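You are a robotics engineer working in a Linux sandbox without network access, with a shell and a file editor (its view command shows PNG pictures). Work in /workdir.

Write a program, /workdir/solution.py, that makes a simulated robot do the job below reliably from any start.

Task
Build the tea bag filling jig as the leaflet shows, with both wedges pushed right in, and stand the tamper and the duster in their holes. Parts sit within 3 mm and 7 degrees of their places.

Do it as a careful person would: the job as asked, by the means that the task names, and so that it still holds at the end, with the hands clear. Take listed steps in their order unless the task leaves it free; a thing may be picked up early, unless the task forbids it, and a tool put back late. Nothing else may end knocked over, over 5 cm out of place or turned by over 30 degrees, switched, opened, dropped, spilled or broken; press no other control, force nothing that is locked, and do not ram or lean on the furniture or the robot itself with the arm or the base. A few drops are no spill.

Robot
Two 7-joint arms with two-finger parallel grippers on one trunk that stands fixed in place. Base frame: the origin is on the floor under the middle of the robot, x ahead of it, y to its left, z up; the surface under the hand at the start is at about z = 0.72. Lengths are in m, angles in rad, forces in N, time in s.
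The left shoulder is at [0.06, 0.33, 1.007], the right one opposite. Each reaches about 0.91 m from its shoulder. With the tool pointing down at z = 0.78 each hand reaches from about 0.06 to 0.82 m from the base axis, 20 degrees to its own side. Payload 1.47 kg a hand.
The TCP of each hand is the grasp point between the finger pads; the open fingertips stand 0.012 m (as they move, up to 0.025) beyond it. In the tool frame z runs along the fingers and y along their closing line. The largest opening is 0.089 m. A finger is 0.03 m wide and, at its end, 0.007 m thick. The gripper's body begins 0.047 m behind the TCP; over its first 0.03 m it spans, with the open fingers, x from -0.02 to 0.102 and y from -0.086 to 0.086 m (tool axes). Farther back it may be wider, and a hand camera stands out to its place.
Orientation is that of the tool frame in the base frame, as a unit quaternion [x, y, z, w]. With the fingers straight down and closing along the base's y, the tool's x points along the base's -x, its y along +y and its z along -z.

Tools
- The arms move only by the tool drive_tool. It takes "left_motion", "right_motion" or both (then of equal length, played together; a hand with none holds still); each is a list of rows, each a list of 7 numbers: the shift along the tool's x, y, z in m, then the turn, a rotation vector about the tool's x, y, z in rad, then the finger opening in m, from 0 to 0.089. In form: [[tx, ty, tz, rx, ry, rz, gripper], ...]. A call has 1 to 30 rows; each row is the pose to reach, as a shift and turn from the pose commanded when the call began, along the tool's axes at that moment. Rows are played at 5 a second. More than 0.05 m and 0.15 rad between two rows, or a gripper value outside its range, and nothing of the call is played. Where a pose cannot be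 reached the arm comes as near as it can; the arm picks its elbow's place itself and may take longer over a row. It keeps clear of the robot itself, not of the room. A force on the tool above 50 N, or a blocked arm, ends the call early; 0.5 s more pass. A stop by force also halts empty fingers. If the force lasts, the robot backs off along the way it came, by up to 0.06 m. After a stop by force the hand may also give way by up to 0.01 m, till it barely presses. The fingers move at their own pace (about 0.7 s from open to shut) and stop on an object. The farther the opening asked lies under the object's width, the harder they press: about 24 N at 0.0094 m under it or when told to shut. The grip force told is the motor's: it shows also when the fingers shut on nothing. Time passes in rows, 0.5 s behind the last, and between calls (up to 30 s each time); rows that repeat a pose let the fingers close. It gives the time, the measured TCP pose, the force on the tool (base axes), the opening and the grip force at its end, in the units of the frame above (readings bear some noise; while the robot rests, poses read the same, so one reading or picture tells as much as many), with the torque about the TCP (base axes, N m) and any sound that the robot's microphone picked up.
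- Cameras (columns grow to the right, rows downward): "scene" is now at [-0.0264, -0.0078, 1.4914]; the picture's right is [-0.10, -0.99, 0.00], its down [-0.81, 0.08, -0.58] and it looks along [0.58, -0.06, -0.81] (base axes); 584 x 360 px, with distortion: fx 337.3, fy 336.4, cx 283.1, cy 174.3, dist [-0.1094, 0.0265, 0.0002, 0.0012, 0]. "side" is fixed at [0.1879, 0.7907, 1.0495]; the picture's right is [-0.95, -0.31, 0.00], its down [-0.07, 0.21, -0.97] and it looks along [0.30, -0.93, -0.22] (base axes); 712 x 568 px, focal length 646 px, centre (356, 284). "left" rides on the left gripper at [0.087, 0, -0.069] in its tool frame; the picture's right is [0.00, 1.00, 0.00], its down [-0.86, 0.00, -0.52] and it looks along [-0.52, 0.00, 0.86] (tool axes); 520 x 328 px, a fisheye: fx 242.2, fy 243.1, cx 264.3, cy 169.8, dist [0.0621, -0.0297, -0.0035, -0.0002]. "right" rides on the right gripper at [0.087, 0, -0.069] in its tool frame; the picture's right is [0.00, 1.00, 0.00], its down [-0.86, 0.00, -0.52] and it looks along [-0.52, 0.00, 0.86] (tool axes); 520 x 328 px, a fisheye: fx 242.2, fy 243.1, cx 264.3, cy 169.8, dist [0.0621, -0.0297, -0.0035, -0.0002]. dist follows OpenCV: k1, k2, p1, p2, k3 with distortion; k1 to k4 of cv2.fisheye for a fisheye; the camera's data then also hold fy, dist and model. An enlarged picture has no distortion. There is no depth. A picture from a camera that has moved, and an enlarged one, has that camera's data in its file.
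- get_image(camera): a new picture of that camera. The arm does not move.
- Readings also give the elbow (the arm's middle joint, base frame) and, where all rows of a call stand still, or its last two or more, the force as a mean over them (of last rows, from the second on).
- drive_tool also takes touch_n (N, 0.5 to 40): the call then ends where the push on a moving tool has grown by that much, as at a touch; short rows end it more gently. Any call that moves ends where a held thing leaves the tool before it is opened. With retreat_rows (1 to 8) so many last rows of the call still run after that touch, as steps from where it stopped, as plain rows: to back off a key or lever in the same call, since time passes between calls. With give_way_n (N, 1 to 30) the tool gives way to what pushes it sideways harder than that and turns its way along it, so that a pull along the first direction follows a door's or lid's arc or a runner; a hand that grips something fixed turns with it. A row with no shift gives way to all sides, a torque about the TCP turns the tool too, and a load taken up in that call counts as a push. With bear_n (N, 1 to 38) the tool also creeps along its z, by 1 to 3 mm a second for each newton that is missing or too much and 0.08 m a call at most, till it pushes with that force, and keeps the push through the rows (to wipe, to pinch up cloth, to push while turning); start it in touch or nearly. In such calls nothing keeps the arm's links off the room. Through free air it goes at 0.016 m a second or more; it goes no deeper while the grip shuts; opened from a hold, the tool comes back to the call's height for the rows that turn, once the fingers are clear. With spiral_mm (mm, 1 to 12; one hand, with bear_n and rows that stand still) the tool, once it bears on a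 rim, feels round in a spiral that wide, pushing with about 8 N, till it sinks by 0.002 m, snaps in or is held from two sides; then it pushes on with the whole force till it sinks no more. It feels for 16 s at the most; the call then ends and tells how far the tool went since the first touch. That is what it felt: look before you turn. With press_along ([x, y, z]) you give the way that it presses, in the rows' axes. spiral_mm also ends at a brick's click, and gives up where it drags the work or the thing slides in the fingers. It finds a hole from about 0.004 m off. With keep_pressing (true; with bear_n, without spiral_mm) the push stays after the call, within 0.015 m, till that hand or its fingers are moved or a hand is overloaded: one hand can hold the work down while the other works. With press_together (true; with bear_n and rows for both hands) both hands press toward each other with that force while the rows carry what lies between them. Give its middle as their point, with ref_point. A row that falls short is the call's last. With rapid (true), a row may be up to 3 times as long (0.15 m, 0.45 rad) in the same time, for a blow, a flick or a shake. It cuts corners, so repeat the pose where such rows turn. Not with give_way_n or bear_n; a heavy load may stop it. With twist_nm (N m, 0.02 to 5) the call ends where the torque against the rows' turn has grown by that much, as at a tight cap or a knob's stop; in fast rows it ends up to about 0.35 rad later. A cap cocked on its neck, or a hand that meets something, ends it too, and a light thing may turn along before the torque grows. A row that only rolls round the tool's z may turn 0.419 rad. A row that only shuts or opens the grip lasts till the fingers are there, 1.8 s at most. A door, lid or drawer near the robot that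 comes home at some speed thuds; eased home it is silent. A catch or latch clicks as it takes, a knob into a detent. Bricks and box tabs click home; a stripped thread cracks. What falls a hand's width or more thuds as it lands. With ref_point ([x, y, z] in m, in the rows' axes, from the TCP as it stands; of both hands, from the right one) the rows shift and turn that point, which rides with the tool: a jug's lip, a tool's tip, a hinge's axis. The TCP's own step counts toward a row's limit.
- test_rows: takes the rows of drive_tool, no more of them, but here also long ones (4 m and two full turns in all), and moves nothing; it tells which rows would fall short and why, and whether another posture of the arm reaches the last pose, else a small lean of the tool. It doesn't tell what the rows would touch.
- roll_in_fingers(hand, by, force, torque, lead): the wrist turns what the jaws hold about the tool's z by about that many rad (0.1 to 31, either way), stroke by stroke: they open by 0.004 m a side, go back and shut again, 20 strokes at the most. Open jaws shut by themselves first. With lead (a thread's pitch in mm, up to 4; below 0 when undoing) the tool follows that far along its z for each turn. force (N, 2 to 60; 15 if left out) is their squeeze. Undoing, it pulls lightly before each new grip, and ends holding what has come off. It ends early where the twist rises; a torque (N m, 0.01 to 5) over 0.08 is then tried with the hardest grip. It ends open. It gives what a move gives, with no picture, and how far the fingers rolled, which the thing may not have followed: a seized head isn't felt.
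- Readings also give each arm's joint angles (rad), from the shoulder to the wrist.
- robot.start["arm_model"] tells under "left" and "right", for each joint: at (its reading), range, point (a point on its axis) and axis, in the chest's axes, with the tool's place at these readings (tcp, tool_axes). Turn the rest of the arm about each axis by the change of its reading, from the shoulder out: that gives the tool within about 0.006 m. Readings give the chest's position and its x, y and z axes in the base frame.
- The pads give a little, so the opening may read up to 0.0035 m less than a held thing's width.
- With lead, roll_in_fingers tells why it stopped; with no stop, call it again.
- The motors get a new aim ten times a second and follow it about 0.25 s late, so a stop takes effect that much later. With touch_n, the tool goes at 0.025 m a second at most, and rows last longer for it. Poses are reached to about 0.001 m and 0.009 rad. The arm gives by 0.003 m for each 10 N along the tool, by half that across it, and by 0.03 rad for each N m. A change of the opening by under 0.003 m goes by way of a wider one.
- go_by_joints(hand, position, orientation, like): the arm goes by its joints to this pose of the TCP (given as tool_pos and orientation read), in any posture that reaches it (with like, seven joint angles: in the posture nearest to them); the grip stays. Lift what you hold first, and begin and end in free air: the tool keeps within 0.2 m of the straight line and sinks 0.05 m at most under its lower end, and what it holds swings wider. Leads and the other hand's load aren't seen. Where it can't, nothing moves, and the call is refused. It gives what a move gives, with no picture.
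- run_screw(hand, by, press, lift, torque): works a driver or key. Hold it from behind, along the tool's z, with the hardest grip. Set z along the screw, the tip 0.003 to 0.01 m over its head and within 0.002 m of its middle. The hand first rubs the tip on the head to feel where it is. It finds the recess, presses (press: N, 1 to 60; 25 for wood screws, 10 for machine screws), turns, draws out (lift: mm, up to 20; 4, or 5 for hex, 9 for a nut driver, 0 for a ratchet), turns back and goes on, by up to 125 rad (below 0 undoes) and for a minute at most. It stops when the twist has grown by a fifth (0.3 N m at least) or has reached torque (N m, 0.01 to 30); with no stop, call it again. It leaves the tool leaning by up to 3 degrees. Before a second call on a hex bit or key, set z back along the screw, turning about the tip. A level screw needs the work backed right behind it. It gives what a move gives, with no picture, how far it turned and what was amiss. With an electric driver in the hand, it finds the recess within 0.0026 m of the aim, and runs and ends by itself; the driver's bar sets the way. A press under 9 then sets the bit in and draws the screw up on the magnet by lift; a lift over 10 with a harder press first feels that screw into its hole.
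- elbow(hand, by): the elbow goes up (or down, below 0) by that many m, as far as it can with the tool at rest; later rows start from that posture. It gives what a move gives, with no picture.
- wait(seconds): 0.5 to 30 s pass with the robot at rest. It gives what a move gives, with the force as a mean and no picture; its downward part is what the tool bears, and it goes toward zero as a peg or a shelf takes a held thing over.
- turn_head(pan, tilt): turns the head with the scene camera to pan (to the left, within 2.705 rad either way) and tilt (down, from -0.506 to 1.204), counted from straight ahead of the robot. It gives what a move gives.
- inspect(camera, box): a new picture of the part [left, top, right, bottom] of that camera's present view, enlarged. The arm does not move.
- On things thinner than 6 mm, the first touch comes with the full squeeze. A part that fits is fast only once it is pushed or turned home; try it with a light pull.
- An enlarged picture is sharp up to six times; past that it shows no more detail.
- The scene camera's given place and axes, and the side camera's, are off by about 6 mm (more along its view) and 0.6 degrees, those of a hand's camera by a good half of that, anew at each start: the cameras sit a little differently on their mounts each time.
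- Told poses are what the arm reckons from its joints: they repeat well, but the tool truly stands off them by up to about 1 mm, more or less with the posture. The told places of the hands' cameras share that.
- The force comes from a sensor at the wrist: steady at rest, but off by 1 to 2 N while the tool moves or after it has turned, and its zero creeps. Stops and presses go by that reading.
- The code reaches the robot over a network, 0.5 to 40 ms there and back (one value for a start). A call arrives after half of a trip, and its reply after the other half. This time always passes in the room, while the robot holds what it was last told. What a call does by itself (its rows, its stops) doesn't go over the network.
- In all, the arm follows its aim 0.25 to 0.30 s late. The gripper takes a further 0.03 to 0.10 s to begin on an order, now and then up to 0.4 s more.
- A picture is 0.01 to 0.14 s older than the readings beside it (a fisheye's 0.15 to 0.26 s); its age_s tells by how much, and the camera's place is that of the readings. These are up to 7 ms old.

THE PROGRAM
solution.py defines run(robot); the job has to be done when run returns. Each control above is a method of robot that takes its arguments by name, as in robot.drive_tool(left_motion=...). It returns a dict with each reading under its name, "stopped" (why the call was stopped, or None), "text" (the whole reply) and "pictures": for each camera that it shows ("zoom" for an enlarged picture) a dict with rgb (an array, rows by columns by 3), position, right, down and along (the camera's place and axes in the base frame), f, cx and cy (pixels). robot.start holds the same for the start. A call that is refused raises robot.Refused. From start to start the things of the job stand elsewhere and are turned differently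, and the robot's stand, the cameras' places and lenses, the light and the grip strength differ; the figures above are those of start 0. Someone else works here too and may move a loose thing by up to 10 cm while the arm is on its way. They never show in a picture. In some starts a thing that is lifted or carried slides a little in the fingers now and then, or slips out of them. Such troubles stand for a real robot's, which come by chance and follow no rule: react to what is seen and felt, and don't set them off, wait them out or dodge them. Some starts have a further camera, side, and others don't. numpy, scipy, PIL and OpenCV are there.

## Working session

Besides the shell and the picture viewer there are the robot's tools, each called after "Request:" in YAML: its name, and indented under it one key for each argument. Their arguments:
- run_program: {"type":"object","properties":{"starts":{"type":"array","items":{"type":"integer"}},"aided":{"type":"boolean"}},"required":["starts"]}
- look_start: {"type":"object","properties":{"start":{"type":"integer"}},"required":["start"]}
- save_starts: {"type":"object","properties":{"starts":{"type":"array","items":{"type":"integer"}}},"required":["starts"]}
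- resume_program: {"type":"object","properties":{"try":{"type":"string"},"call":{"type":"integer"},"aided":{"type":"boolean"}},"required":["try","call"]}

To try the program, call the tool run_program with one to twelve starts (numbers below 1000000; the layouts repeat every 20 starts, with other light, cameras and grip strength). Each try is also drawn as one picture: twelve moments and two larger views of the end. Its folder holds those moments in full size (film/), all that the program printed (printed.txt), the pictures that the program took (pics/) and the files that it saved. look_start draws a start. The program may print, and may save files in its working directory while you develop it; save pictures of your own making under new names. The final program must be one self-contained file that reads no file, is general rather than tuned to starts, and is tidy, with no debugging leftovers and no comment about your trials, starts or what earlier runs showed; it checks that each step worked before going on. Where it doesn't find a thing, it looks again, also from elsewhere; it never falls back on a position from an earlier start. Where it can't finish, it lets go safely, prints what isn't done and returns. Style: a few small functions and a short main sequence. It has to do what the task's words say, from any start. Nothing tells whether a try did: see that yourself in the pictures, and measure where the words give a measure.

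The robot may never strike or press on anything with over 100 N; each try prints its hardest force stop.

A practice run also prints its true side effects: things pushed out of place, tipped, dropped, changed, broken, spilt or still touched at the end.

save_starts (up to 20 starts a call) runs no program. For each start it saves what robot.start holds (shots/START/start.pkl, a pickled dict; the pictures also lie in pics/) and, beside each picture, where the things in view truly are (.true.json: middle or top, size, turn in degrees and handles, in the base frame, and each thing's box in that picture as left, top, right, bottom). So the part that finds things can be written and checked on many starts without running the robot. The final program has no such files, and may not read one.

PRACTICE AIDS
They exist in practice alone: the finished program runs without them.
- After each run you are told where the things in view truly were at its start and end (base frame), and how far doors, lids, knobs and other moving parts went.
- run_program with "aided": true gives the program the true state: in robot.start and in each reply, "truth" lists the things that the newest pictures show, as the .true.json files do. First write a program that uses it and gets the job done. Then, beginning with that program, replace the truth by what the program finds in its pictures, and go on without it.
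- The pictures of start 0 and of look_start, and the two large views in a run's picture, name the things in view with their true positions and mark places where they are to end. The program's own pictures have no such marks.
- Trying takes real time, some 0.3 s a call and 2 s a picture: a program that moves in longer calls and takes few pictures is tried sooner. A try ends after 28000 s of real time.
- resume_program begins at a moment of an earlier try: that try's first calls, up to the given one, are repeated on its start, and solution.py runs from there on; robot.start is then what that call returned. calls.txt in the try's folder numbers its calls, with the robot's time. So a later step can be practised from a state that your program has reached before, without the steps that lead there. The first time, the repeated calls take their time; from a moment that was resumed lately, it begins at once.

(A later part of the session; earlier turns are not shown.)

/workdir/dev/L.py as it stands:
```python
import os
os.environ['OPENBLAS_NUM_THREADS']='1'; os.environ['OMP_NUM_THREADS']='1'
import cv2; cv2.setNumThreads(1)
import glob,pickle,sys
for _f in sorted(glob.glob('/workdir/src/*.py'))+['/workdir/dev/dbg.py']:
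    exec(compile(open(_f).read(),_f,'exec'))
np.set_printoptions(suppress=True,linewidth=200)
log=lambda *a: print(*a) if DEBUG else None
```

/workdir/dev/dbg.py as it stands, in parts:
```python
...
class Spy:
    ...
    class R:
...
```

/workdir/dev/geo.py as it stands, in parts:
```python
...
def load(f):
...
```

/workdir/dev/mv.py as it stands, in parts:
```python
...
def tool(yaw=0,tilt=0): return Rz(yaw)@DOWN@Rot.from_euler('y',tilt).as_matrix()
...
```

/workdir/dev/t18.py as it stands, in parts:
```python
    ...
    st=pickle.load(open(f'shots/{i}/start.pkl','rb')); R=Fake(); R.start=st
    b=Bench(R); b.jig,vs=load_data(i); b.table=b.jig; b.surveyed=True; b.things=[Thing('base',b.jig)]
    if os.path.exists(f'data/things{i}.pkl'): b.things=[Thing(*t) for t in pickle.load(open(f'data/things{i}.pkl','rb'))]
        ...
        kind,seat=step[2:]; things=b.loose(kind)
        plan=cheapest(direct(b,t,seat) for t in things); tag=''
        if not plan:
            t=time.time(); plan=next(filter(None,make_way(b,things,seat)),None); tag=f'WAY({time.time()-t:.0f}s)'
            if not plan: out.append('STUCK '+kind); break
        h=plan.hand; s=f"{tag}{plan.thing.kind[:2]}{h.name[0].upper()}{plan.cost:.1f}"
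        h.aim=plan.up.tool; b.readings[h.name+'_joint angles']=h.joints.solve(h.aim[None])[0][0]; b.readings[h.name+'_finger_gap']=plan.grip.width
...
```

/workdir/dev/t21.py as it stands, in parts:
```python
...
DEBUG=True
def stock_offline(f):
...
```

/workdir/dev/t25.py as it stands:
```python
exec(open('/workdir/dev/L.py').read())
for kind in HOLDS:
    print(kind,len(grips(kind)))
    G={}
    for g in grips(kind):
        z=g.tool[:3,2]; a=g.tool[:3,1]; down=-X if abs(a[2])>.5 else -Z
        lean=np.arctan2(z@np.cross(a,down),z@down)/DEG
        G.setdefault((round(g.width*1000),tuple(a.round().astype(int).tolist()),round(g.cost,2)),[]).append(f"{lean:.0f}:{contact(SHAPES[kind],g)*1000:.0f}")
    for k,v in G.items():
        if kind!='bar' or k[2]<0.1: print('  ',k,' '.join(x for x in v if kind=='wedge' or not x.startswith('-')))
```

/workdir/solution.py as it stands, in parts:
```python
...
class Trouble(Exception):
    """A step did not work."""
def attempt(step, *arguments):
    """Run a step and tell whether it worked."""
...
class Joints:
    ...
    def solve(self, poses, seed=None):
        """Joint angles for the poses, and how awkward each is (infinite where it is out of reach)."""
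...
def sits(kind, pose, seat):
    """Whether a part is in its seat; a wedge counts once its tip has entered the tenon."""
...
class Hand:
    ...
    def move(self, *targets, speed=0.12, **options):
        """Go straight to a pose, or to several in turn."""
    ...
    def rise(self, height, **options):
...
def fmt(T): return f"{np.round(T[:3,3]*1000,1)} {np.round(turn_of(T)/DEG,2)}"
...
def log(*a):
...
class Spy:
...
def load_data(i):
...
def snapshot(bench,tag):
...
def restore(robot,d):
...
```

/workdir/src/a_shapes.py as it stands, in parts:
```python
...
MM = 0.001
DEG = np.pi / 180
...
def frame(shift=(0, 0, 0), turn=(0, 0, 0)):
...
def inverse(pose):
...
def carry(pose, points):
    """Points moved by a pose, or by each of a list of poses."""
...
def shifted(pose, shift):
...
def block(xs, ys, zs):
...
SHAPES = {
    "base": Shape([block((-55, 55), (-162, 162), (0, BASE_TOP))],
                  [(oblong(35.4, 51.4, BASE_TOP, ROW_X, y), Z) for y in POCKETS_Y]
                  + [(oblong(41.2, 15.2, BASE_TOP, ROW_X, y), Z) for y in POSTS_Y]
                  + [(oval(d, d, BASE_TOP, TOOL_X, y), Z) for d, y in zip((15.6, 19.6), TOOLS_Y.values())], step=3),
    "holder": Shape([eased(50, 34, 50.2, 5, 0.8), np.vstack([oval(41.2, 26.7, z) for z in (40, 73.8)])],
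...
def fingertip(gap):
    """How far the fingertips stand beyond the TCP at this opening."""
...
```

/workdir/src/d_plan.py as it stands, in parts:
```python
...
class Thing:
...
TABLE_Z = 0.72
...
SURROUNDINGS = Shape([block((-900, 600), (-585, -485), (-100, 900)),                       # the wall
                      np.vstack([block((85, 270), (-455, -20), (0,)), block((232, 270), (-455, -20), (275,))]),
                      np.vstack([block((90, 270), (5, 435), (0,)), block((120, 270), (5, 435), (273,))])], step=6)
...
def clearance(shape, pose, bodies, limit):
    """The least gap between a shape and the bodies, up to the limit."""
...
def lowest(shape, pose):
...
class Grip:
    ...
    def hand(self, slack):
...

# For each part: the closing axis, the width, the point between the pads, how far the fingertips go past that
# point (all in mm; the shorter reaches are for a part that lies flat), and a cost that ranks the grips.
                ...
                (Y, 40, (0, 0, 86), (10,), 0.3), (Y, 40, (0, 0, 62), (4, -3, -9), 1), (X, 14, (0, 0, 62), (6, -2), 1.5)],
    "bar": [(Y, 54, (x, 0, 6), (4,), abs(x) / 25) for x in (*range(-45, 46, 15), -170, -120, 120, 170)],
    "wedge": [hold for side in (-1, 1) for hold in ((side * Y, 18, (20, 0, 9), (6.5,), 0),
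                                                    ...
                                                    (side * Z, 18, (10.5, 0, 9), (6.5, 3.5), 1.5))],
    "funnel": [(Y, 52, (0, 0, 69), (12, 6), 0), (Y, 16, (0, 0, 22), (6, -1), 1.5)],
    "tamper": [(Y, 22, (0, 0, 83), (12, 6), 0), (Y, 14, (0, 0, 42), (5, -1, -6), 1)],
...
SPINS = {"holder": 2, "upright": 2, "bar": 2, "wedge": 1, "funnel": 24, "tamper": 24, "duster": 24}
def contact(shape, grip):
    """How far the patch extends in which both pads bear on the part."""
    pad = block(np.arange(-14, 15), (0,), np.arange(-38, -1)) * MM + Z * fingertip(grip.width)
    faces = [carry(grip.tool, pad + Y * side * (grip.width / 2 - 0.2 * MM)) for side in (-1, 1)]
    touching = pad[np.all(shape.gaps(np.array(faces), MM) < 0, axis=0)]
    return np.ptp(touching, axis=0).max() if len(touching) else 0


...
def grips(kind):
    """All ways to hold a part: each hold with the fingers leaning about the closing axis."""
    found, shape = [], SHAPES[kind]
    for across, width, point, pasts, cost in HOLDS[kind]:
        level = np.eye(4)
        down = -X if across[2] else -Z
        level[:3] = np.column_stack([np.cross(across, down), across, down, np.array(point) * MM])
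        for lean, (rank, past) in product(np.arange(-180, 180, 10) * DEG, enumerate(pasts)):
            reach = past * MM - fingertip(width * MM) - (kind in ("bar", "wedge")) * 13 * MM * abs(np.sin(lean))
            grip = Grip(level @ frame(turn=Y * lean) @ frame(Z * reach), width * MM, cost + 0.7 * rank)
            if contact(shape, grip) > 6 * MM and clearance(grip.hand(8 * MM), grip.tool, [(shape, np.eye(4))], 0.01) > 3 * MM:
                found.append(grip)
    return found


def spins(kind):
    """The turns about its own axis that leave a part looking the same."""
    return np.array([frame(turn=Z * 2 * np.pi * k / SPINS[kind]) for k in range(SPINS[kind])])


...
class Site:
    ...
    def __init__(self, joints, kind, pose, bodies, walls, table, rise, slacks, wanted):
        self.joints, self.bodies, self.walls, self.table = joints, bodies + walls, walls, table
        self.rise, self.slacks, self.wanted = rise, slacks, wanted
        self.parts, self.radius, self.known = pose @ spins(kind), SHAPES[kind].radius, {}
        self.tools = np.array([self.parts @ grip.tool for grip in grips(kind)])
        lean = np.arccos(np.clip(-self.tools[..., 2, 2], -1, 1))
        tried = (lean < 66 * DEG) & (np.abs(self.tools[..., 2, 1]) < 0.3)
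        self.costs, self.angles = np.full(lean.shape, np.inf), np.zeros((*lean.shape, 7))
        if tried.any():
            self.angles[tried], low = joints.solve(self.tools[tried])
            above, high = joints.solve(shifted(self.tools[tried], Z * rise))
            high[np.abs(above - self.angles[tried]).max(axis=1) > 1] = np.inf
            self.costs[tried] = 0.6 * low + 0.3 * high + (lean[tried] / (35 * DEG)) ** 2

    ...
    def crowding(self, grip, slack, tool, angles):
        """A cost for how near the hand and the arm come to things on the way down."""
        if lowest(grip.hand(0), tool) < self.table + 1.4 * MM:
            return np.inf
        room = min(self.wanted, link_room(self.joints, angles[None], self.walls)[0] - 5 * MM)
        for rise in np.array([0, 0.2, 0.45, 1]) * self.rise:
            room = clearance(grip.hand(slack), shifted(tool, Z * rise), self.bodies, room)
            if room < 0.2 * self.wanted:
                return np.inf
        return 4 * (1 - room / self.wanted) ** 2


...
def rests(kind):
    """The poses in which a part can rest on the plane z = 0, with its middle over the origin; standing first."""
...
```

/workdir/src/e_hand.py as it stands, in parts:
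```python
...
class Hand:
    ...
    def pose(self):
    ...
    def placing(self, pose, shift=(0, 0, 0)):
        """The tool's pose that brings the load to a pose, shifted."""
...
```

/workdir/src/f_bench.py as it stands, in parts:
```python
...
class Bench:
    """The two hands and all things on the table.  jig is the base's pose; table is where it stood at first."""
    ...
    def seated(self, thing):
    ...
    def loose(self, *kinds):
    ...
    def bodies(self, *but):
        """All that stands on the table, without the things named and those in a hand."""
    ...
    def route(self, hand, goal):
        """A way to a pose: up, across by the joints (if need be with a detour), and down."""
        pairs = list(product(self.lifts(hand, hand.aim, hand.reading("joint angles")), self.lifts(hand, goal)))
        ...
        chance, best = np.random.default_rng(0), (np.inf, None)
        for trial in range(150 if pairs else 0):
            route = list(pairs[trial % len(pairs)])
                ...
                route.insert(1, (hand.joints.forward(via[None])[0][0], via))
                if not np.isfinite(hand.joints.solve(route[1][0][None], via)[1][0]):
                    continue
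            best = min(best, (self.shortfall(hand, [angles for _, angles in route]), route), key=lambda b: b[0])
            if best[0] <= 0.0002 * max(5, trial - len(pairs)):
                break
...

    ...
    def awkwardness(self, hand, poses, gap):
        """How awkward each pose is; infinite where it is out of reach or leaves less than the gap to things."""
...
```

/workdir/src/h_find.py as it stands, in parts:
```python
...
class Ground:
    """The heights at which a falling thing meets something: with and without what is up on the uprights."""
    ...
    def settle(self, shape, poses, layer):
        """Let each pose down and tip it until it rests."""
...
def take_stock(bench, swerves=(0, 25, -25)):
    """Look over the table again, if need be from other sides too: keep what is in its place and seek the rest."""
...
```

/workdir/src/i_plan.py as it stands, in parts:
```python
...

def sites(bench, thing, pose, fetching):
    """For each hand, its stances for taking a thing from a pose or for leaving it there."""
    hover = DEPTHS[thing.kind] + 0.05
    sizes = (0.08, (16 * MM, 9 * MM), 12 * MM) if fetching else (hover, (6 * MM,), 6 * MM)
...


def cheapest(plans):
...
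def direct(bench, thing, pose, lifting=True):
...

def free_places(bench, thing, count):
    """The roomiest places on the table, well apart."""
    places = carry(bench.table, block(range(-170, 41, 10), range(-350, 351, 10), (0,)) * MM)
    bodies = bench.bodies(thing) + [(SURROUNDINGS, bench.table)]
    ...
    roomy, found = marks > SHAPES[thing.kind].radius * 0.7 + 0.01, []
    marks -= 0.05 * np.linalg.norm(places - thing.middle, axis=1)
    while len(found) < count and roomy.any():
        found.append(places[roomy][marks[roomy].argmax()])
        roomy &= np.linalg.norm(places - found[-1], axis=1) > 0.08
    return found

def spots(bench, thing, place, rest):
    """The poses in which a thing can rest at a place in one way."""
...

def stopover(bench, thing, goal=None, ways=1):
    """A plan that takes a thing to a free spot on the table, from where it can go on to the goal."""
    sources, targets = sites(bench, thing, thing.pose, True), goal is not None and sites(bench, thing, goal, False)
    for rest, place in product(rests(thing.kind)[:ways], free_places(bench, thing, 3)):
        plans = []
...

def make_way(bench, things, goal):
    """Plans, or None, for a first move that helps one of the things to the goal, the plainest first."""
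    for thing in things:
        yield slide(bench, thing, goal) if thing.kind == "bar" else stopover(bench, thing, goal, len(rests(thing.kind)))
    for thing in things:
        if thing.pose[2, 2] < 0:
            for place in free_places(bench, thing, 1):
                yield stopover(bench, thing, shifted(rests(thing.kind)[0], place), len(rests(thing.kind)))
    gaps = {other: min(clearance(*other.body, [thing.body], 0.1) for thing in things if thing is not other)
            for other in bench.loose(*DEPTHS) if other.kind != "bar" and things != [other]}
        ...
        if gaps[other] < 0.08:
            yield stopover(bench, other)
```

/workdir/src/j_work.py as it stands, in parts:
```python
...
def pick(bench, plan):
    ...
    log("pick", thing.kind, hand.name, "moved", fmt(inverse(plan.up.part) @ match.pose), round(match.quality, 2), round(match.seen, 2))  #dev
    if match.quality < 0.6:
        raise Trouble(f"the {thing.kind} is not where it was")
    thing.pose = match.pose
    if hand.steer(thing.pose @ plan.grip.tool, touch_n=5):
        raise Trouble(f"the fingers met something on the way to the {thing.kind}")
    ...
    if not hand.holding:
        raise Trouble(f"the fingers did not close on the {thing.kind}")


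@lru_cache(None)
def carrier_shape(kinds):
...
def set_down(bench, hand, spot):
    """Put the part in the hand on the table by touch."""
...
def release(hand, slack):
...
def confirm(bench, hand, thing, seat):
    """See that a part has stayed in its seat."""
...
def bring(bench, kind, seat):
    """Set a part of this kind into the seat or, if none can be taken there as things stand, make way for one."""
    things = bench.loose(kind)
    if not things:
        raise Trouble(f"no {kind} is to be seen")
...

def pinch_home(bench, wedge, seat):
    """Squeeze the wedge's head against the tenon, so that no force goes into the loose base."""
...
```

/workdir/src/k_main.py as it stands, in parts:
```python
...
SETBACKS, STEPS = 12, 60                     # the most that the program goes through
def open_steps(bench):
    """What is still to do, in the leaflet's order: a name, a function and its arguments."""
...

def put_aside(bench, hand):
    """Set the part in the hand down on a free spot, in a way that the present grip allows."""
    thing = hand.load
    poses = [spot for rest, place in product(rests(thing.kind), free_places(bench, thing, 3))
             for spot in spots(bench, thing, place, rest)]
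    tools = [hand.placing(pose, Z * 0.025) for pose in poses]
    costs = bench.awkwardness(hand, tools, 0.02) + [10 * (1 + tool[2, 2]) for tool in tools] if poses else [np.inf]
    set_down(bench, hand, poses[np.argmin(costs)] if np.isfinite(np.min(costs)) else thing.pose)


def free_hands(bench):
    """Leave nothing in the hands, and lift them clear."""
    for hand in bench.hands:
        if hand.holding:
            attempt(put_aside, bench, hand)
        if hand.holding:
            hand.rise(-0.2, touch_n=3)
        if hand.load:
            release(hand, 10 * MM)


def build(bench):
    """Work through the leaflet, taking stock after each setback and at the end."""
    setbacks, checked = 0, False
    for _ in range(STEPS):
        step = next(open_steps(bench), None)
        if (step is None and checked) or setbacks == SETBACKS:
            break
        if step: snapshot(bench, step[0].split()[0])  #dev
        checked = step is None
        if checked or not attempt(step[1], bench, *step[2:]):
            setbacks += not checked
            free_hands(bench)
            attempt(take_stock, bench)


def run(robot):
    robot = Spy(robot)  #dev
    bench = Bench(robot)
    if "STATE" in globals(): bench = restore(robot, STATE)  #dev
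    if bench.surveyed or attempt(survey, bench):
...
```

```bash
cd /workdir; python - <<'E'
p='src/d_plan.py'; s=open(p).read()
a=s.index('    "bar": [(Y, 54'); b=s.index('    "funnel": [(Y, 52')
s=s[:a]+'''    "bar": [(Y, 54, (x, 0, 6), (4, 1.7, -0.5), abs(x) / 25) for x in (*range(-45, 46, 15), -170, -120, 120, 170)],
    "wedge": [(side * Y, 18, (20, 0, 9), (6.5, 4, 2, 0, -2), 0) for side in (-1, 1)]
             + [(across, 18, (10.5, 0, 9), (6.5, 2, -2, -6), 1.5) for across in (Y, -Y, Z, -Z)],
'''+s[b:]
s=s.replace('''            reach = past * MM - fingertip(width * MM) - (kind in ("bar", "wedge")) * 13 * MM * abs(np.sin(lean))
            grip = Grip(level @ frame(turn=Y * lean) @ frame(Z * reach), width * MM, cost + 0.7 * rank)
''','''            reach = past * MM - fingertip(width * MM)
            grip = Grip(level @ frame(turn=Y * lean) @ frame(Z * reach), width * MM, cost + 0.4 * rank)
''')
s=s.replace('''    return np.ptp(touching, axis=0).max() if len(touching) else 0''','''    return pad[:, 2].max() - touching[:, 2].min() if len(touching) > 15 else 0''')
s=s.replace('"""How far the patch extends in which both pads bear on the part."""','"""How far up from near the fingertips both pads bear on the part."""')
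s=s.replace('contact(shape, grip) > 6 * MM','contact(shape, grip) > 2.5 * MM')
s=s.replace('''        tried = (lean < 66 * DEG) & (np.abs(self.tools[..., 2, 1]) < 0.3)
''','''        lows = np.array([carry(tools, grip.hand(0).corners)[..., 2].min(axis=1) for tools, grip in zip(self.tools, grips(kind))])
        tried = (lean < 66 * DEG) & (np.abs(self.tools[..., 2, 1]) < 0.7) & (lows > table + 1.4 * MM)
''')
s=s.replace('''        if lowest(grip.hand(0), tool) < self.table + 1.4 * MM:
            return np.inf
''','')
s=s.replace('''        self.joints, self.bodies, self.walls, self.table = joints, bodies + walls, walls, table
''','''        self.joints, self.bodies, self.walls = joints, bodies + walls, walls
''')
open(p,'w').write(s)

p='src/i_plan.py'; s=open(p).read()
s=s.replace('''def sites(bench, thing, pose, fetching):
    """For each hand, its stances for taking a thing from a pose or for leaving it there."""
''','''def way_out(bench, thing, pose):
    """The least level shift after which a thing can be lifted from a pose without meeting another, or None."""
    shape = SHAPES[thing.kind]
    gaps = [(body, min(clearance(shape, pose, [body], 0.01) - 1.5 * MM, MM)) for body in bench.bodies(thing)]
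    for reach, turn in [(0, 0), *product((0.015, 0.03, 0.05, 0.08), (180, 135, 225, 90, 270))]:
        shift = carry(frame(turn=Z * turn * DEG), X * reach)
        path = [shift * share + Z * 4 * MM for share in (0.25, 0.5, 0.75)] + [shift + Z * z for z in np.arange(1, 11) / 100]
        if all(clearance(shape, shifted(pose, step), [body], 0.01) > gap for step in path for body, gap in gaps):
            return shift
    return None


def sites(bench, thing, pose, fetching):
    """For each hand, its stances for taking a thing from a pose or for leaving it there."""
    if fetching and way_out(bench, thing, pose) is None:
        return []
''')
s=s.replace('''def stopover(bench, thing, goal=None, ways=1):''','''def steady_rests(kind):
    """The ways in which a part can safely be put down: the round ones only lying."""
    return rests(kind)[SPINS[kind] > 2:]


def stopover(bench, thing, goal=None):''')
s=s.replace('product(rests(thing.kind)[:ways], free_places(bench, thing, 3))','product(steady_rests(thing.kind), free_places(bench, thing, 3))')
s=s.replace('''stopover(bench, thing, goal, len(rests(thing.kind)))''','stopover(bench, thing, goal)')
s=s.replace('''        if thing.pose[2, 2] < 0:
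            for place in free_places(bench, thing, 1):
                yield stopover(bench, thing, shifted(rests(thing.kind)[0], place), len(rests(thing.kind)))
''','''        if astray(bench, thing):
            for place in free_places(bench, thing, 1):
                yield stopover(bench, thing, shifted(steady_rests(thing.kind)[0], place))
''')
s=s.replace('''def make_way(''','''def astray(bench, thing):
    """Whether a loose part has fallen over or lies on the jig."""
    return thing.pose[2, 2] < 0.99 or clearance(*thing.body, [bench.things[0].body], 0.01) < 2 * MM


def make_way(''')
s+='''

def next_move(bench, kind, seat):
    """A plan that fills the seat or, if no part can be taken there as things stand, makes way for one."""
    things = [thing for thing in bench.loose(kind) if astray(bench, thing)] or bench.loose(kind)
    plan = cheapest(direct(bench, thing, seat) for thing in things)
    return plan or next(filter(None, make_way(bench, things, seat)), None)
'''
open(p,'w').write(s)
E
cat > dev/t22.py <<'E'
exec(open('/workdir/dev/L.py').read())
# offline: can the planner recover parts that have come to lie somewhere between their place and their seat?
class Fake: Refused=KeyError
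def bench_of(i):
    st=pickle.load(open(f'shots/{i}/start.pkl','rb')); R=Fake(); R.start=st
    b=Bench(R); b.things=[Thing(*t) for t in pickle.load(open(f'data/things{i}.pkl','rb'))]; b.jig=b.table=b.things[0].pose; b.surveyed=True
    return b
def case(seed):
    rng=np.random.default_rng(seed); b=bench_of(seed%20); n=rng.integers(15)
    for k in range(n+1):
        while True:
            step=next(open_steps(b))
            if step[1] is bring: break
            step[2].locked=True
        kind,seat=step[2:]; L=b.loose(kind); t=min(L,key=lambda t:np.linalg.norm(t.middle-seat[:3,3]))
        if k<n: t.pose=seat
    src=t.middle; b.things.remove(t); g=Ground(b); sh=SHAPES[kind]
    for _ in range(100):
        u=rng.uniform(); p=src*(1-u)+seat[:3,3]*u+rng.normal(0,0.035,3)+X*-0.02
        w=rests(kind); w=w[rng.integers(SPINS[kind]>2,len(w))]
        P=g.settle(sh,(frame(p,Z*rng.uniform(0,7))@w)[None],int(rng.uniform()<0.5))[0]
        loc=carry(inverse(b.jig),carry(P,sh.middle))
        if lowest(sh,P)<TABLE_Z+0.004: P=shifted(P,Z*max(0,b.jig[2,3]-lowest(sh,P)))
        if -0.2<loc[0]<0.06 and lowest(sh,P)<TABLE_Z+0.045 and clearance(sh,P,b.bodies()+[(SURROUNDINGS,b.table)],0.01)>-2*MM: break
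    t.pose=P; b.things.append(t)
    return b,t,seat
if __name__=='__main__':
  for seed in map(int,sys.argv[1:]):
    b,t,seat=case(seed); kind=t.kind; t0=time.time(); P=inverse(b.jig)@t.pose
    out=[f"{seed} {kind} at {np.round(carry(P,SHAPES[kind].middle)*1000).astype(int)} down {np.round(-P[2,:3],1)} gap {clearance(*t.body,b.bodies(t),0.05)*1000:.0f} out {way_out(b,t,t.pose)}"]
    for k in range(5):
        plan=next_move(b,kind,seat)
        if not plan: out.append('STUCK'); break
        plan.thing.pose=plan.down.part; out.append(f"{plan.thing.kind[:2]}{'' if plan.thing is t else '*'}{plan.hand.name[0].upper()}{plan.cost:.1f}")
        if b.seated(plan.thing): break
    else: out.append('LOOP')
    print(*out,f'{time.time()-t0:.0f}s',flush=True)
E
(timeout 550 python dev/t22.py $(seq 0 2 58) > /tmp/a.txt 2>&1 & timeout 550 python dev/t22.py $(seq 1 2 59) > /tmp/b.txt 2>&1; wait); sort -n /tmp/a.txt /tmp/b.txt
```

```text
0 funnel at [-113  310   38] down [0. 0. 1.] gap 26 out [0. 0. 0.] fuL10.1 fuL2.7 9s
1 wedge at [-102  112    9] down [ 0. -0.  1.] gap 27 out [0. 0. 0.] fu*R5.7 fu*R0.0 fu*R0.0 fu*R0.0 fu*R0.0 LOOP 216s
2 funnel at [-155  235   19] down [ 1.   0.  -0.3] gap 29 out [0. 0. 0.] fuL2.5 1s
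3 funnel at [-135  318   19] down [ 1.   0.  -0.3] gap 6 out [0. 0. 0.] fuL3.1 1s
4 funnel at [-179  202   19] down [ 1.   0.  -0.3] gap 50 out [0. 0. 0.] fuL3.3 1s
5 funnel at [-65 321  67] down [0. 0. 1.] gap -0 out [0. 0. 0.] fuL9.8 fuR2.6 8s
6 bar at [-172   -9   77] down [-0.3  0.  -1. ] gap 1 out [0. 0. 0.] baR1.3 3s
7 duster at [ -60 -128   31] down [0.9 0.3 0.4] gap -1 out [0. 0. 0.] duR9.0 4s
8 funnel at [-72 171  19] down [ 1.   0.  -0.3] gap 9 out [0. 0. 0.] fuL3.8 2s
9 bar at [-149   23   50] down [-0.2  0.  -1. ] gap -1 out [-0.0106066 -0.0106066  0.       ] baR1.9 4s
10 funnel at [-15 336  67] down [-0. -0.  1.] gap -0 out [0. 0. 0.] fuL9.8 fuL2.5 8s
11 holder at [  -4 -191   37] down [-0. -0. -1.] gap 8 out [0. 0. 0.] hoR0.9 2s
12 funnel at [ -7 178  30] down [1.  0.  0.1] gap -1 out [-0.015  0.     0.   ] STUCK 78s
13 tamper at [-10  -4  60] down [ 0.7 -0.2 -0.7] gap -2 out [-0.05  0.    0.  ] STUCK 32s
14 holder at [ -59 -243   37] down [-0. -0. -1.] gap 28 out [0. 0. 0.] hoR0.7 2s
15 tamper at [-91 -53  10] down [ 1. -0. -0.] gap 4 out [0. 0. 0.] taR7.5 taL5.6 6s
16 wedge at [ -9 158  33] down [ 0. -0.  1.] gap -0 out [-0.015  0.     0.   ] fu*L5.8 STUCK 115s
17 funnel at [-15 269  67] down [-0.  0.  1.] gap -0 out [0. 0. 0.] fuL9.7 fuR2.6 7s
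18 tamper at [-10 -97  64] down [ 0.8 -0.2  0.6] gap -2 out [-0.03  0.    0.  ] STUCK 20s
19 wedge at [-135  361    9] down [-0.1  1.  -0. ] gap 35 out [0. 0. 0.] fu*L5.2 STUCK 73s
20 tamper at [-89  77  10] down [ 1. -0. -0.] gap 13 out [0. 0. 0.] taR6.8 1s
21 upright at [-130 -121   33] down [-0.  1.  0.] gap -0 out [0. 0. 0.] upR5.9 upR0.1 7s
22 funnel at [-50 300  48] down [ 1.   0.  -0.3] gap -0 out [0. 0. 0.] fuL3.5 2s
23 holder at [ -22 -247   17] down [ 0.  1. -0.] gap 4 out [0. 0. 0.] ta*R11.6 ta*R2.5 ta*R2.5 ta*R2.5 ta*R2.5 LOOP 98s
24 upright at [ -83 -195   57] down [-0.5  0.  -0.8] gap 36 out [0. 0. 0.] upR0.9 1s
26 funnel at [-25 359  47] down [ 1.   0.  -0.3] gap -2 out [0. 0. 0.] fuL2.7 2s
28 funnel at [-34 -89  62] down [0. 0. 1.] gap -0 out [-0.015  0.     0.   ] fuR10.6 fuR2.6 9s
30 holder at [ -51 -139   41] down [ 0.  1. -0.] gap -0 out [0. 0. 0.] up*R0.5 hoR8.3 hoR0.9 64s
32 tamper at [-21 -90  59] down [ 0.8  0.2 -0.6] gap -2 out [-0.03  0.    0.  ] taR8.7 9s
34 holder at [  -2 -129   41] down [ 0.  1. -0.] gap -0 out [0. 0. 0.] hoR6.5 hoL5.5 7s
36 upright at [ -59 -169   69] down [ 0.8  0.3 -0.5] gap 1 out [0. 0. 0.] upR2.9 1s
38 holder at [ -86 -247   25] down [ 1.  0. -0.] gap 43 out [0. 0. 0.] hoR4.9 hoR0.3 4s
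40 wedge at [-100  207    9] down [-0. -1. -0.] gap 37 out [0. 0. 0.] fu*L5.4 fu*L0.4 fu*L0.4 fu*L0.4 fu*L0.4 LOOP 166s
42 holder at [-85 -90  49] down [-0. -0.  1.] gap -0 out [0. 0. 0.] hoL12.4 hoL5.0 8s
44 funnel at [-99 210  19] down [ 1.   0.  -0.3] gap 14 out [0. 0. 0.] fuL5.0 fuR2.8 11s
46 wedge at [-48 -59  33] down [ 0.  0. -1.] gap -0 out [0. 0. 0.] weL6.2 weR1.5 8s
48 holder at [-47 -65  49] down [ 1.  -0.  -0.1] gap -1 out [0. 0. 0.] hoR4.3 1s
```

```bash
cd /workdir; python - <<'E'
p='src/d_plan.py'; s=open(p).read()
a=s.index('# For each part: the closing axis'); b=s.index('def spins(kind)')
s=s[:a]+'''# For each part: the closing axis, the width, a point between the pads, how far the fingertips' corners go past
# that point lengthwise and sideways (all in mm), and a cost that ranks the grips.
HOLDS = {
    "holder": [(Y, 34, (0, 0, 38), 11, 16, 0), (Y, 34, (0, 0, 43), 7, 16, 0.4), (X, 50, (0, 0, 38), 11, 15, 0.3),
               (X, 50, (0, 0, 43), 7, 15, 0.7), (Y, 34, (0, 0, 25), 5, 8, 1.5), (X, 50, (0, 0, 25), 5, 6, 1.5)],
    "upright": [(X, 14, (0, 0, 104), 14, 16, 0), (X, 14, (0, 0, 116), 10, 16, 0.4), (Y, 26, (0, 0, 113), 12, 16, 0.2),
                (Y, 40, (0, 0, 86), 10, 16, 0.3), (Y, 40, (0, 0, 72), 20, 5, 1), (Y, 40, (0, 0, 45), 20, 5, 1.5),
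                (X, 14, (0, 0, 45), 20, 12, 1.5)],
    "bar": [(Y, 54, (x, 0, 6), 4, 16, abs(x) / 25) for x in (*range(-45, 46, 15), -170, -120, 120, 170)],
    "wedge": [(across, 18, (10.5, 0, 9), 6.5, 6.5, abs(across[2])) for across in (Y, -Y, Z, -Z)],
    "funnel": [(Y, 52, (0, 0, 69), 14, 16, 0), (Y, 16, (0, 0, 22), 14, 8, 1.5)],
    "tamper": [(Y, 22, (0, 0, 83), 12, 16, 0), (Y, 22, (0, 0, 83), 22, 8.5, 0.7), (Y, 14, (0, 0, 42), 16, 6, 1.5)],
    "duster": [(Y, 20, (0, 0, 72), 12, 16, 0), (Y, 18, (0, 0, 40), 16, 6.5, 0.7)],
}
LIFTING_COST = 3                             # a grip that costs more is only good for sliding a part
SPINS = {"holder": 2, "upright": 2, "bar": 2, "wedge": 1, "funnel": 24, "tamper": 24, "duster": 24}


def contact(shape, grip):
    """How far up from near the fingertips both pads bear on the part."""
    pad = block(np.arange(-14, 15), (0,), np.arange(-38, -1)) * MM + Z * fingertip(grip.width)
    faces = [carry(grip.tool, pad + Y * side * (grip.width / 2 - 0.2 * MM)) for side in (-1, 1)]
    touching = pad[np.all(shape.gaps(np.array(faces), MM) < 0, axis=0)]
    return pad[:, 2].max() - touching[:, 2].min() if len(touching) > 15 else 0


@lru_cache(None)
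def grips(kind):
    """All ways to hold a part: each hold with the fingers leaning about the closing axis."""
    found, shape = [], SHAPES[kind]
    for (across, width, point, deep, wide, cost), side in product(HOLDS[kind], (1, -1)):
        level, down = np.eye(4), -X if across[2] else -Z
        level[:3] = np.column_stack([np.cross(across, down), across, down, np.array(point) * MM])
        for lean in np.arange(0, 181, 10) * DEG:
            cos, sin = np.cos(lean), np.sin(lean)
            tip = np.array([side * (wide - 16 * abs(cos)), 0, np.sign(cos) * (deep - 16 * sin)]) * MM
            grip = Grip(level @ frame(tip, Y * side * lean) @ frame(-Z * fingertip(width * MM)), width * MM, cost)
            room = clearance(grip.hand(8 * MM), grip.tool, [(shape, np.eye(4))], 0.01)
            if room > 3 * MM and contact(shape, grip) > 2.5 * MM:
                found.append(grip)
    return found


'''+s[b:]
open(p,'w').write(s)
p='src/i_plan.py'; s=open(p).read()
s=s.replace('''    for reach, turn in [(0, 0), *product((0.015, 0.03, 0.05, 0.08), (180, 135, 225, 90, 270))]:
''','''    sunk = min(gap for _, gap in gaps) < -6 * MM
    for reach, turn in [(0, 0), *product(() if sunk else (0.015, 0.03, 0.05, 0.08), (180, 135, 225, 90, 270))]:
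''')
open(p,'w').write(s)
E
python dev/t25.py; cat > dev/t26.py <<'E'
exec(open('/workdir/dev/t21.py').read().split("if __name__")[0]); DEBUG=False
for f in sys.argv[1:]:
    b,vs=stock_offline(f); table_pictures=lambda b,s: [(0,v) for v in vs]; keep_survey=lambda *a:0
    c='/tmp/'+f.replace('/','_')
    if os.path.exists(c): b.things=[Thing(*t) for t in pickle.load(open(c,'rb'))]
    else: take_stock(b,(0,)); pickle.dump([(t.kind,t.pose,t.locked) for t in b.things],open(c,'wb'))
    kind,seat=next(s for s in open_steps(b) if s[1] is bring)[2:]; t0=time.time(); out=[]
    for k in range(5):
        plan=next_move(b,kind,seat)
        if not plan: out.append('STUCK'); break
        out.append(f"{plan.thing.kind[:2]}{plan.hand.name[0].upper()}{plan.cost:.1f} out {way_out(b,plan.thing,plan.thing.pose)} lean {np.degrees(np.arccos(-plan.up.tool[2,2])):.0f},{np.degrees(np.arccos(-plan.down.tool[2,2])):.0f}"); plan.thing.pose=plan.down.part
        if b.seated(plan.thing): break
    print(f,*out,f'{time.time()-t0:.0f}s',flush=True)
E
(python dev/t26.py runs/017_start1/v218.pkl runs/017_start3/v531.pkl runs/017_start6/v406.pkl & timeout 400 python dev/t22.py 1 19 40 23 ; wait)
```

```text
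holder 226
   (34, (0, 1, 0), 0) 0:20 10:20 20:21 30:21 40:22 50:24 60:27 70:29 80:32 90:34 100:34 110:36 120:36 130:36 140:36 150:36 160:36 170:36 180:36 0:20
   (34, (0, 1, 0), 0.4) 0:11 10:11 20:12 30:12 40:14 50:17 60:22 70:26 80:30 90:34 100:34 110:36 120:36 130:36 140:36 150:36 160:36 170:36 180:36 0:11
   (50, (1, 0, 0), 0.3) 0:20 10:19 20:18 30:17 40:17 50:17 60:19 70:21 80:23 90:25 100:25 110:26 120:28 130:32 140:36 150:36 160:36 170:36 180:36 0:20
   (50, (1, 0, 0), 0.7) 0:11 10:10 20:9 30:9 40:10 50:11 60:14 70:18 80:22 90:25 100:25 110:26 120:28 130:32 140:36 150:36 160:36 170:36 0:11
   (34, (0, 1, 0), 1.5) 0:27 10:26 20:25 30:23 40:23 50:22 60:23 70:24 80:25 90:26 100:25 110:24 120:23 130:22 140:23 150:23 160:25 170:26 180:27 0:27
   (50, (1, 0, 0), 1.5) 0:27 10:24 20:21 30:18 40:16 50:15 60:15 70:15 80:15 90:16 100:15 110:15 120:14 130:15 140:16 150:18 160:21 170:24 180:27 0:27
upright 204
   (14, (1, 0, 0), 0) 0:33 10:32 20:30 30:29 40:27 50:27 60:26 70:26 80:27 90:33 100:34 110:35 120:36 130:36 140:36 0:33
   (14, (1, 0, 0), 0.4) 0:17 10:16 20:15 30:15 40:15 50:16 60:18 70:21 80:24 90:26 100:34 110:35 120:36 130:36 140:36 0:17
   (26, (0, 1, 0), 0.2) 0:22 10:20 20:18 30:16 40:15 50:15 60:15 70:17 80:19 90:20 0:22
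   (40, (0, 1, 0), 0.3) 0:16 10:15 20:13 30:11 40:11 50:12 60:13 70:15 80:18 90:20 100:21 110:21 120:23 130:26 140:31 150:36 0:16
   (40, (0, 1, 0), 1) 20:27 30:18 40:14 50:11 60:10 70:10 80:9 90:10 100:9 110:10 120:10 130:11 140:14 150:18 160:27
   (40, (0, 1, 0), 1.5) 20:27 30:18 40:14 50:11 60:10 70:10 80:9 90:10 100:9 110:10 120:10 130:11 140:14 150:18 160:27
   (14, (1, 0, 0), 1.5) 30:36 40:36 50:36 60:33 70:31 80:30 90:30 100:30 110:31 120:33 130:36 140:36 150:36 160:36 170:36 180:36
bar 282
   (54, (0, 1, 0), 0.0) 0:7 10:7 20:7 30:8 40:9 50:11 60:14 140:9 150:8 160:7 170:7 180:7 0:7
wedge 128
   (18, (0, 1, 0), np.float64(0.0)) 0:12 10:9 20:6 30:4 50:3 60:4 70:6 80:9 90:13 100:9 110:6 120:4 130:3 150:4 160:6 170:9 180:12 0:12 -10:9 -20:6 -30:4 -50:3 -60:4 -70:6 -80:9 -90:13 -100:9 -110:6 -120:4 -130:3 -150:4 -160:6 -170:9 -180:12
   (18, (0, -1, 0), np.float64(0.0)) 0:12 10:9 20:6 30:4 50:3 60:4 70:6 80:9 90:13 100:9 110:6 120:4 130:3 150:4 160:6 170:9 180:12 0:12 -10:9 -20:6 -30:4 -50:3 -60:4 -70:6 -80:9 -90:13 -100:9 -110:6 -120:4 -130:3 -150:4 -160:6 -170:9 -180:12
   (18, (0, 0, 1), np.float64(1.0)) 0:12 10:9 20:6 30:4 60:4 70:6 80:9 90:12 100:9 110:6 120:4 150:4 160:6 170:9 180:12 0:12 -10:9 -20:6 -30:4 -60:4 -70:6 -80:9 -90:12 -100:9 -110:6 -120:4 -150:4 -160:6 -170:9 -180:12
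   (18, (0, 0, -1), np.float64(1.0)) 0:12 10:9 20:6 30:4 60:4 70:6 80:9 90:12 100:9 110:6 120:4 150:4 160:6 170:9 180:12 0:12 -10:9 -20:6 -30:4 -60:4 -70:6 -80:9 -90:12 -100:9 -110:6 -120:4 -150:4 -160:6 -170:9 -180:12
funnel 50
   (52, (0, 1, 0), 0) 0:17 10:15 20:12 30:10 40:9 50:9 60:10 70:12 80:14 90:16 100:14 110:12 120:10 130:9 140:9 150:10 0:17
   (16, (0, 1, 0), 1.5) 100:7 110:7 120:8 130:9 140:10 150:14 160:21 170:27 180:32
tamper 98
   (22, (0, 1, 0), 0) 0:17 10:14 20:11 30:9 40:8 50:8 60:9 70:11 80:13 90:16 100:13 110:11 120:9 130:8 140:8 150:9 0:17
   (22, (0, 1, 0), 0.7) 0:27 10:22 20:18 30:14 40:11 50:8 60:7 70:7 80:8 90:8 100:8 110:7 120:7 130:8 140:11 150:14 160:18 0:27
   (14, (0, 1, 0), 1.5) 30:9 40:7 50:6 60:5 70:5 80:5 90:5 100:5 110:5 120:5 130:6 140:7 150:9 160:14 170:30 180:36
duster 54
   (20, (0, 1, 0), 0) 0:30 10:27 20:23 30:20 40:18 50:17 60:16 70:16 80:17 90:17 0:30
   (18, (0, 1, 0), 0.7) 20:17 30:11 40:8 50:7 60:6 70:6 80:6 90:6 100:6 110:6 120:6 130:7 140:8 150:11 160:17 170:35 180:36
runs/017_start1/v218.pkl upL7.4 out [0. 0. 0.] lean 33,50 2s
1 wedge at [-102  112    9] down [ 0. -0.  1.] gap 27 out [0. 0. 0.] fu*R5.7 weR11.4 weR5.5 weR1.6 42s
runs/017_start3/v531.pkl fuL6.7 out [0. 0. 0.] lean 14,60 2s
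19 wedge at [-135  361    9] down [-0.1  1.  -0. ] gap 35 out [0. 0. 0.] fu*L5.2 STUCK 43s
runs/017_start6/v406.pkl fuL4.2 out [-0.015  0.     0.   ] lean 40,40 2s
40 wedge at [-100  207    9] down [-0. -1. -0.] gap 37 out [0. 0. 0.] fu*L5.4 weR11.8 weL6.3 weR1.9 43s
23 holder at [ -22 -247   17] down [ 0.  1. -0.] gap 4 out [0. 0. 0.] ta*R13.0 ta*R3.5 ta*R3.5 ta*R3.5 ta*R3.5 LOOP 89s
```

```bash
cd /workdir; python - <<'E'
p='src/i_plan.py'; s=open(p).read()
s=s.replace('''def free_places(bench, thing, count):
    """The roomiest places on the table, well apart."""
''','''def free_places(bench, thing, count, shun=()):
    """The roomiest places on the table, well apart and not near the things to be shunned."""
''')
s=s.replace('''    marks -= 0.05 * np.linalg.norm(places - thing.middle, axis=1)
''','''    marks -= 0.05 * np.linalg.norm(places - thing.middle, axis=1)
    for other in shun:
        roomy &= np.linalg.norm(places - other.middle, axis=1) > 0.17
''')
s=s.replace('def stopover(bench, thing, goal=None):','def stopover(bench, thing, goal=None, shun=()):')
s=s.replace('product(steady_rests(thing.kind), free_places(bench, thing, 3))','product(steady_rests(thing.kind), free_places(bench, thing, 3, shun))')
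s=s.replace('            yield stopover(bench, other)\n','            yield stopover(bench, other, shun=things)\n')
open(p,'w').write(s)

p='src/j_work.py'; s=open(p).read()
s=s.replace('''    if match.quality < 0.6:
        raise Trouble(f"the {thing.kind} is not where it was")
''','''    if match.quality < 0.6:
        bench.things.remove(thing)
        raise Trouble(f"the {thing.kind} is not where it was")
''')
s=s.replace('''        raise Trouble(f"the fingers did not close on the {thing.kind}")
''','''        raise Trouble(f"the fingers did not close on the {thing.kind}")
    if plan.out.any():
        hand.move(*(shifted(hand.aim, shift + Z * 4 * MM) for shift in (0, plan.out)), speed=0.03, touch_n=6)
''')
a=s.index('    things = bench.loose(kind)\n    if not things'); b=s.index('def pinch_home')
s=s[:a]+'''    plan = next_move(bench, kind, seat)
    if plan is None:
        raise Trouble(f"there is no way to bring a {kind} to its seat")
    hand, thing, goal = plan.hand, plan.thing, plan.down.part
    log("PLAN", kind, thing.kind, hand.name, round(plan.cost, 2), fmt(inverse(bench.jig) @ plan.up.part), fmt(inverse(bench.jig) @ goal), plan.out)  #dev
    pick(bench, plan)
    if sits(kind, goal, seat):
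        (slide_in if kind == "wedge" else lower_in)(bench, hand, goal)
    elif thing.kind == "bar":
        hand.move(shifted(hand.aim, (goal - plan.up.part)[:3, 3]), speed=0.015, touch_n=8)
    else:
        set_down(bench, hand, goal)
    release(hand, plan.down.slack)
    if sits(kind, goal, seat):
        confirm(bench, hand, thing, goal)


'''+s[b:]
s=s.replace('''    if plan.out.any():
        hand.move(*(shifted(hand.aim, shift + Z * 4 * MM) for shift in (0, plan.out)), speed=0.03, touch_n=6)
''','''    out = way_out(bench, thing, plan.up.part)
    if out.any():
        hand.move(*(shifted(hand.aim, shift + Z * 4 * MM) for shift in (0, out)), speed=0.03, touch_n=6)
''').replace(', plan.out)  #dev',')  #dev')
open(p,'w').write(s)

p='src/f_bench.py'; s=open(p).read()
s=s.replace('''                if not np.isfinite(hand.joints.solve(route[1][0][None], via)[1][0]):
                    continue
''','''                climb = route[1][0][2, 3] - max(route[0][0][2, 3], route[2][0][2, 3])
                if climb > trial * MM or not np.isfinite(hand.joints.solve(route[1][0][None], via)[1][0]):
                    continue
''').replace('range(150 if pairs else 0)','range(200 if pairs else 0)')
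open(p,'w').write(s)

p='src/k_main.py'; s=open(p).read()
a=s.index('def put_aside'); 
s=s[:a]+'''def put_aside(bench, hand):
    """Set the part in the hand down on a free spot, in a way that the present grip allows."""
    thing = hand.load
    poses = [spot for rest, place in product(rests(thing.kind), free_places(bench, thing, 3))
             for spot in spots(bench, thing, place, rest)]
    tools = [hand.placing(pose, Z * 0.025) for pose in poses]
    costs = bench.awkwardness(hand, tools, 0.02) + [10 * (1 + tool[2, 2]) for tool in tools] if poses else [np.inf]
    set_down(bench, hand, poses[np.argmin(costs)] if np.isfinite(np.min(costs)) else thing.pose)


def free_hands(bench):
    """Leave nothing in the hands, and lift them clear."""
    for hand in bench.hands:
        if hand.holding and not attempt(put_aside, bench, hand) and hand.holding:
            hand.rise(-0.2, touch_n=3)
        if hand.load:
            release(hand, 10 * MM)


def build(bench):
    """Work through the leaflet, taking stock after each setback and at the end."""
    setbacks, checked = 0, False
    for _ in range(STEPS):
        step = next(open_steps(bench), None)
        if (step is None and checked) or setbacks == SETBACKS or (step and step[1] is bring and not bench.loose(step[2])):
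            break
        if step: snapshot(bench, step[0].split()[0])  #dev
        checked = step is None
        if checked or not attempt(step[1], bench, *step[2:]):
            setbacks += not checked
            free_hands(bench)
            attempt(take_stock, bench)


def run(robot):
    robot = Spy(robot)  #dev
    bench = Bench(robot)
    if "STATE" in globals(): bench = restore(robot, STATE)  #dev
    if bench.surveyed or attempt(survey, bench):
        build(bench)
        for hand in bench.hands:
            attempt(bench.park, hand)
    undone = [step[0] for step in open_steps(bench)] if bench.things else ["everything"]
    print("Not done: " + ", ".join(undone) + "." if undone else "The jig is built.")
'''
open(p,'w').write(s)

p='dev/t18.py'; s=open(p).read()
s=s.replace('''        plan=cheapest(direct(b,t,seat) for t in things); tag=''
        if not plan:
            t=time.time(); plan=next(filter(None,make_way(b,things,seat)),None); tag=f'WAY({time.time()-t:.0f}s)'
            if not plan: out.append('STUCK '+kind); break
''','''        t=time.time(); plan=next_move(b,kind,seat)
        if not plan: out.append('STUCK '+kind); break
        tag='' if sits(kind,plan.down.part,seat) else f'WAY({time.time()-t:.0f}s)'
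''').replace("b.jig,vs=load_data(i); b.table=b.jig;","b.jig=b.table=pickle.load(open(f'data/things{i}.pkl','rb'))[0][1];")
open(p,'w').write(s)
E
cat > dev/build.sh <<'E'
#!/bin/bash
cd /workdir
if [ $# -eq 0 ]; then cat src/*.py | grep -v '#dev$' > solution.py; else cat src/*.py > solution.py; fi
for f in "$@"; do cat dev/$f.py >> solution.py; done
python -c "import ast;ast.parse(open('solution.py').read())"; wc -l solution.py
E
(timeout 560 python dev/t18.py $(seq 0 2 18) > /tmp/a.txt 2>&1 & timeout 560 python dev/t18.py $(seq 1 2 19) > /tmp/b.txt 2>&1; wait); sort -n /tmp/a.txt /tmp/b.txt
```

```text
0 hoR0.3 hoR0.4 hoR0.6 hoR0.1 upR0.4 upR0.5 baR0.2 weR1.7 WAY(4s)weL4.6 weL1.9 fuR0.6v^0.32 fuR0.6 fuL0.2v^0.24 fuL0.1 taR0.0 duR0.0 34s
1 hoR0.0 hoR0.1 hoR0.3 hoR0.5 upR0.2 upR0.3 baR1.1 weR2.3 weL1.8 fuR0.3 fuR0.4 fuL0.2v^0.25 fuL1.0 taR0.0 duR0.0 38s
2 hoR0.2 hoR0.5 hoR2.8 hoR4.0 upR0.8 upR0.8 WAY(14s)fuL6.0 WAY(8s)baL7.2 baL0.5 WAY(3s)weL2.1 weR1.7 weL1.7 fuR2.6 fuL0.1 fuL0.0 fuL0.1 taR0.1 duR0.3 54s
3 hoR0.2 hoR0.4 hoR0.6 hoR3.8 upR0.3 upR0.5 baR2.7 weR2.0 weL1.8 fuR0.4 fuR0.5v^0.32 fuL0.3 fuL0.0 taR0.0 duR0.0 32s
4 hoR0.4 hoR0.5 hoR0.6 hoR1.1 upR0.4 upR0.3 baR0.5 weR2.9 weL4.8 fuR0.3 fuR0.5 fuL0.5 fuL0.2 taR0.0 duR0.0 24s
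5 hoR0.1 hoR0.3 hoR0.5 hoR1.0 upR0.1 upR0.5 baR2.6 weR3.3 weL1.5 fuR0.6 fuL1.1 fuL0.9 fuL0.4 taR0.1 duR0.0 28s
6 hoR0.1 hoR0.4 hoR0.5 hoR2.7v^0.27 upR0.3 upR1.5 baR1.4 weR2.2 weL1.6 fuR0.3 fuL0.3 fuL0.2 fuL0.0 taR0.1 duR0.2 31s
7 hoR0.1 hoR0.5 hoL0.6 hoR2.5 upR0.1 upR0.9v^0.22 WAY(9s)baR7.0 baR0.1 weR3.7 weL2.1 fuL0.3v^0.28 fuL0.1 fuL0.0 fuL0.1 taR0.1 duR0.0 37s
8 hoR0.2 hoR0.3 hoR0.4 hoR0.1 upR0.2 upR1.6v^0.38 baR1.1 WAY(4s)weL2.9 weR1.7 WAY(3s)weR2.7 weR1.7 fuR0.3 fuR0.3 fuL0.3 fuL0.0 taR0.0 duR0.0 34s
9 hoR0.0 hoR0.0 hoR0.6 WAY(5s)hoR1.1 hoR0.4 upR0.4 upR0.5 baR1.9 weR2.3v^0.28 WAY(2s)weR3.5 weL3.1 fuR0.0 fuR0.4 fuL1.9 fuL1.2 taR0.2 duR0.2 33s
10 hoR0.0 hoR0.3 hoR1.0 hoR2.0 upR0.0 upR1.3 baR0.8 WAY(3s)weL2.0 weR1.8 weL3.0 fuL0.9v^0.28 fuL0.3 fuL0.2 fuL0.1 taR0.0 duR0.2 33s
11 hoR0.2 hoR0.2 hoR0.9 hoR1.2 upR0.1 upR1.8v^0.24 baR0.2 weR2.0 weL1.8 fuR1.2v^0.37 fuR1.3 fuL0.6v^0.24 fuL2.0 taR0.0 duR0.2 37s
12 hoR0.2 hoR0.6 hoR1.1 WAY(5s)hoR0.9 hoR0.1 upR0.2 upR0.2 baR0.2 weR1.9 weL3.9 fuR0.7 fuL0.2 fuL0.1 fuL0.0 taR0.0 duR0.0 35s
13 hoR0.1 hoR0.2 hoR0.4 hoR0.6 upR0.1 upR0.4 baR0.2 weR2.5 weL1.8 fuR0.5 fuL0.5 fuL0.2 fuL0.1 taR0.0 duR0.1 23s
14 hoR0.6 hoR0.7 hoR0.8 WAY(7s)hoR2.4 hoR0.7v^0.16 upR0.1 upR1.4 baR3.2 WAY(11s)weL1.9 weR1.8 WAY(12s)fuL5.3 weL2.4 fuL3.2 fuL0.3 fuL0.2 fuL0.0 taR0.0 duR0.2 56s
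15 hoR0.1 hoR0.2 hoR0.2 hoR4.2 upR0.4 upR0.8 baL0.1 WAY(3s)weL2.3 weR1.8 weL1.7 fuL0.3v^0.26 fuL0.1 fuL0.0 fuL0.2 taR0.1 duR0.2 34s
16 hoR0.4 hoR0.4 hoR0.5 WAY(4s)hoR0.8 hoR0.0 upR0.0 upR0.6 baR0.9 weR1.6 weL6.8 fuR0.3 fuR0.4 fuL1.0v^0.25 fuL0.6 taR0.0 duR0.0 27s
17 hoR0.4 hoR0.5 hoR1.2 hoR0.9 upR0.2 upR0.6 WAY(8s)baL7.5 baR1.0 weR1.8 weL1.6 fuR0.1 fuR0.4 fuL0.8 fuL0.3 taR0.0 duR0.0 32s
18 hoR0.2 hoR0.6 hoR0.6 hoR1.4 upR0.4 upR0.5 baR0.2 weR2.0 weL1.9 fuL0.5 fuL0.2v^0.24 fuL0.2 fuL0.2 taR0.0 duR0.0 32s
19 hoR0.1 hoR0.2 hoR0.5 hoR1.5 upR0.1 upR0.7 baR0.1 WAY(3s)weL2.8 weR1.5 weL1.7 fuR0.6 fuR1.2 fuL0.9 fuL1.9 taR0.0 duR0.0 32s
```

```bash
cd /workdir; dev/build.sh dbg
```

```text
1820 solution.py
```

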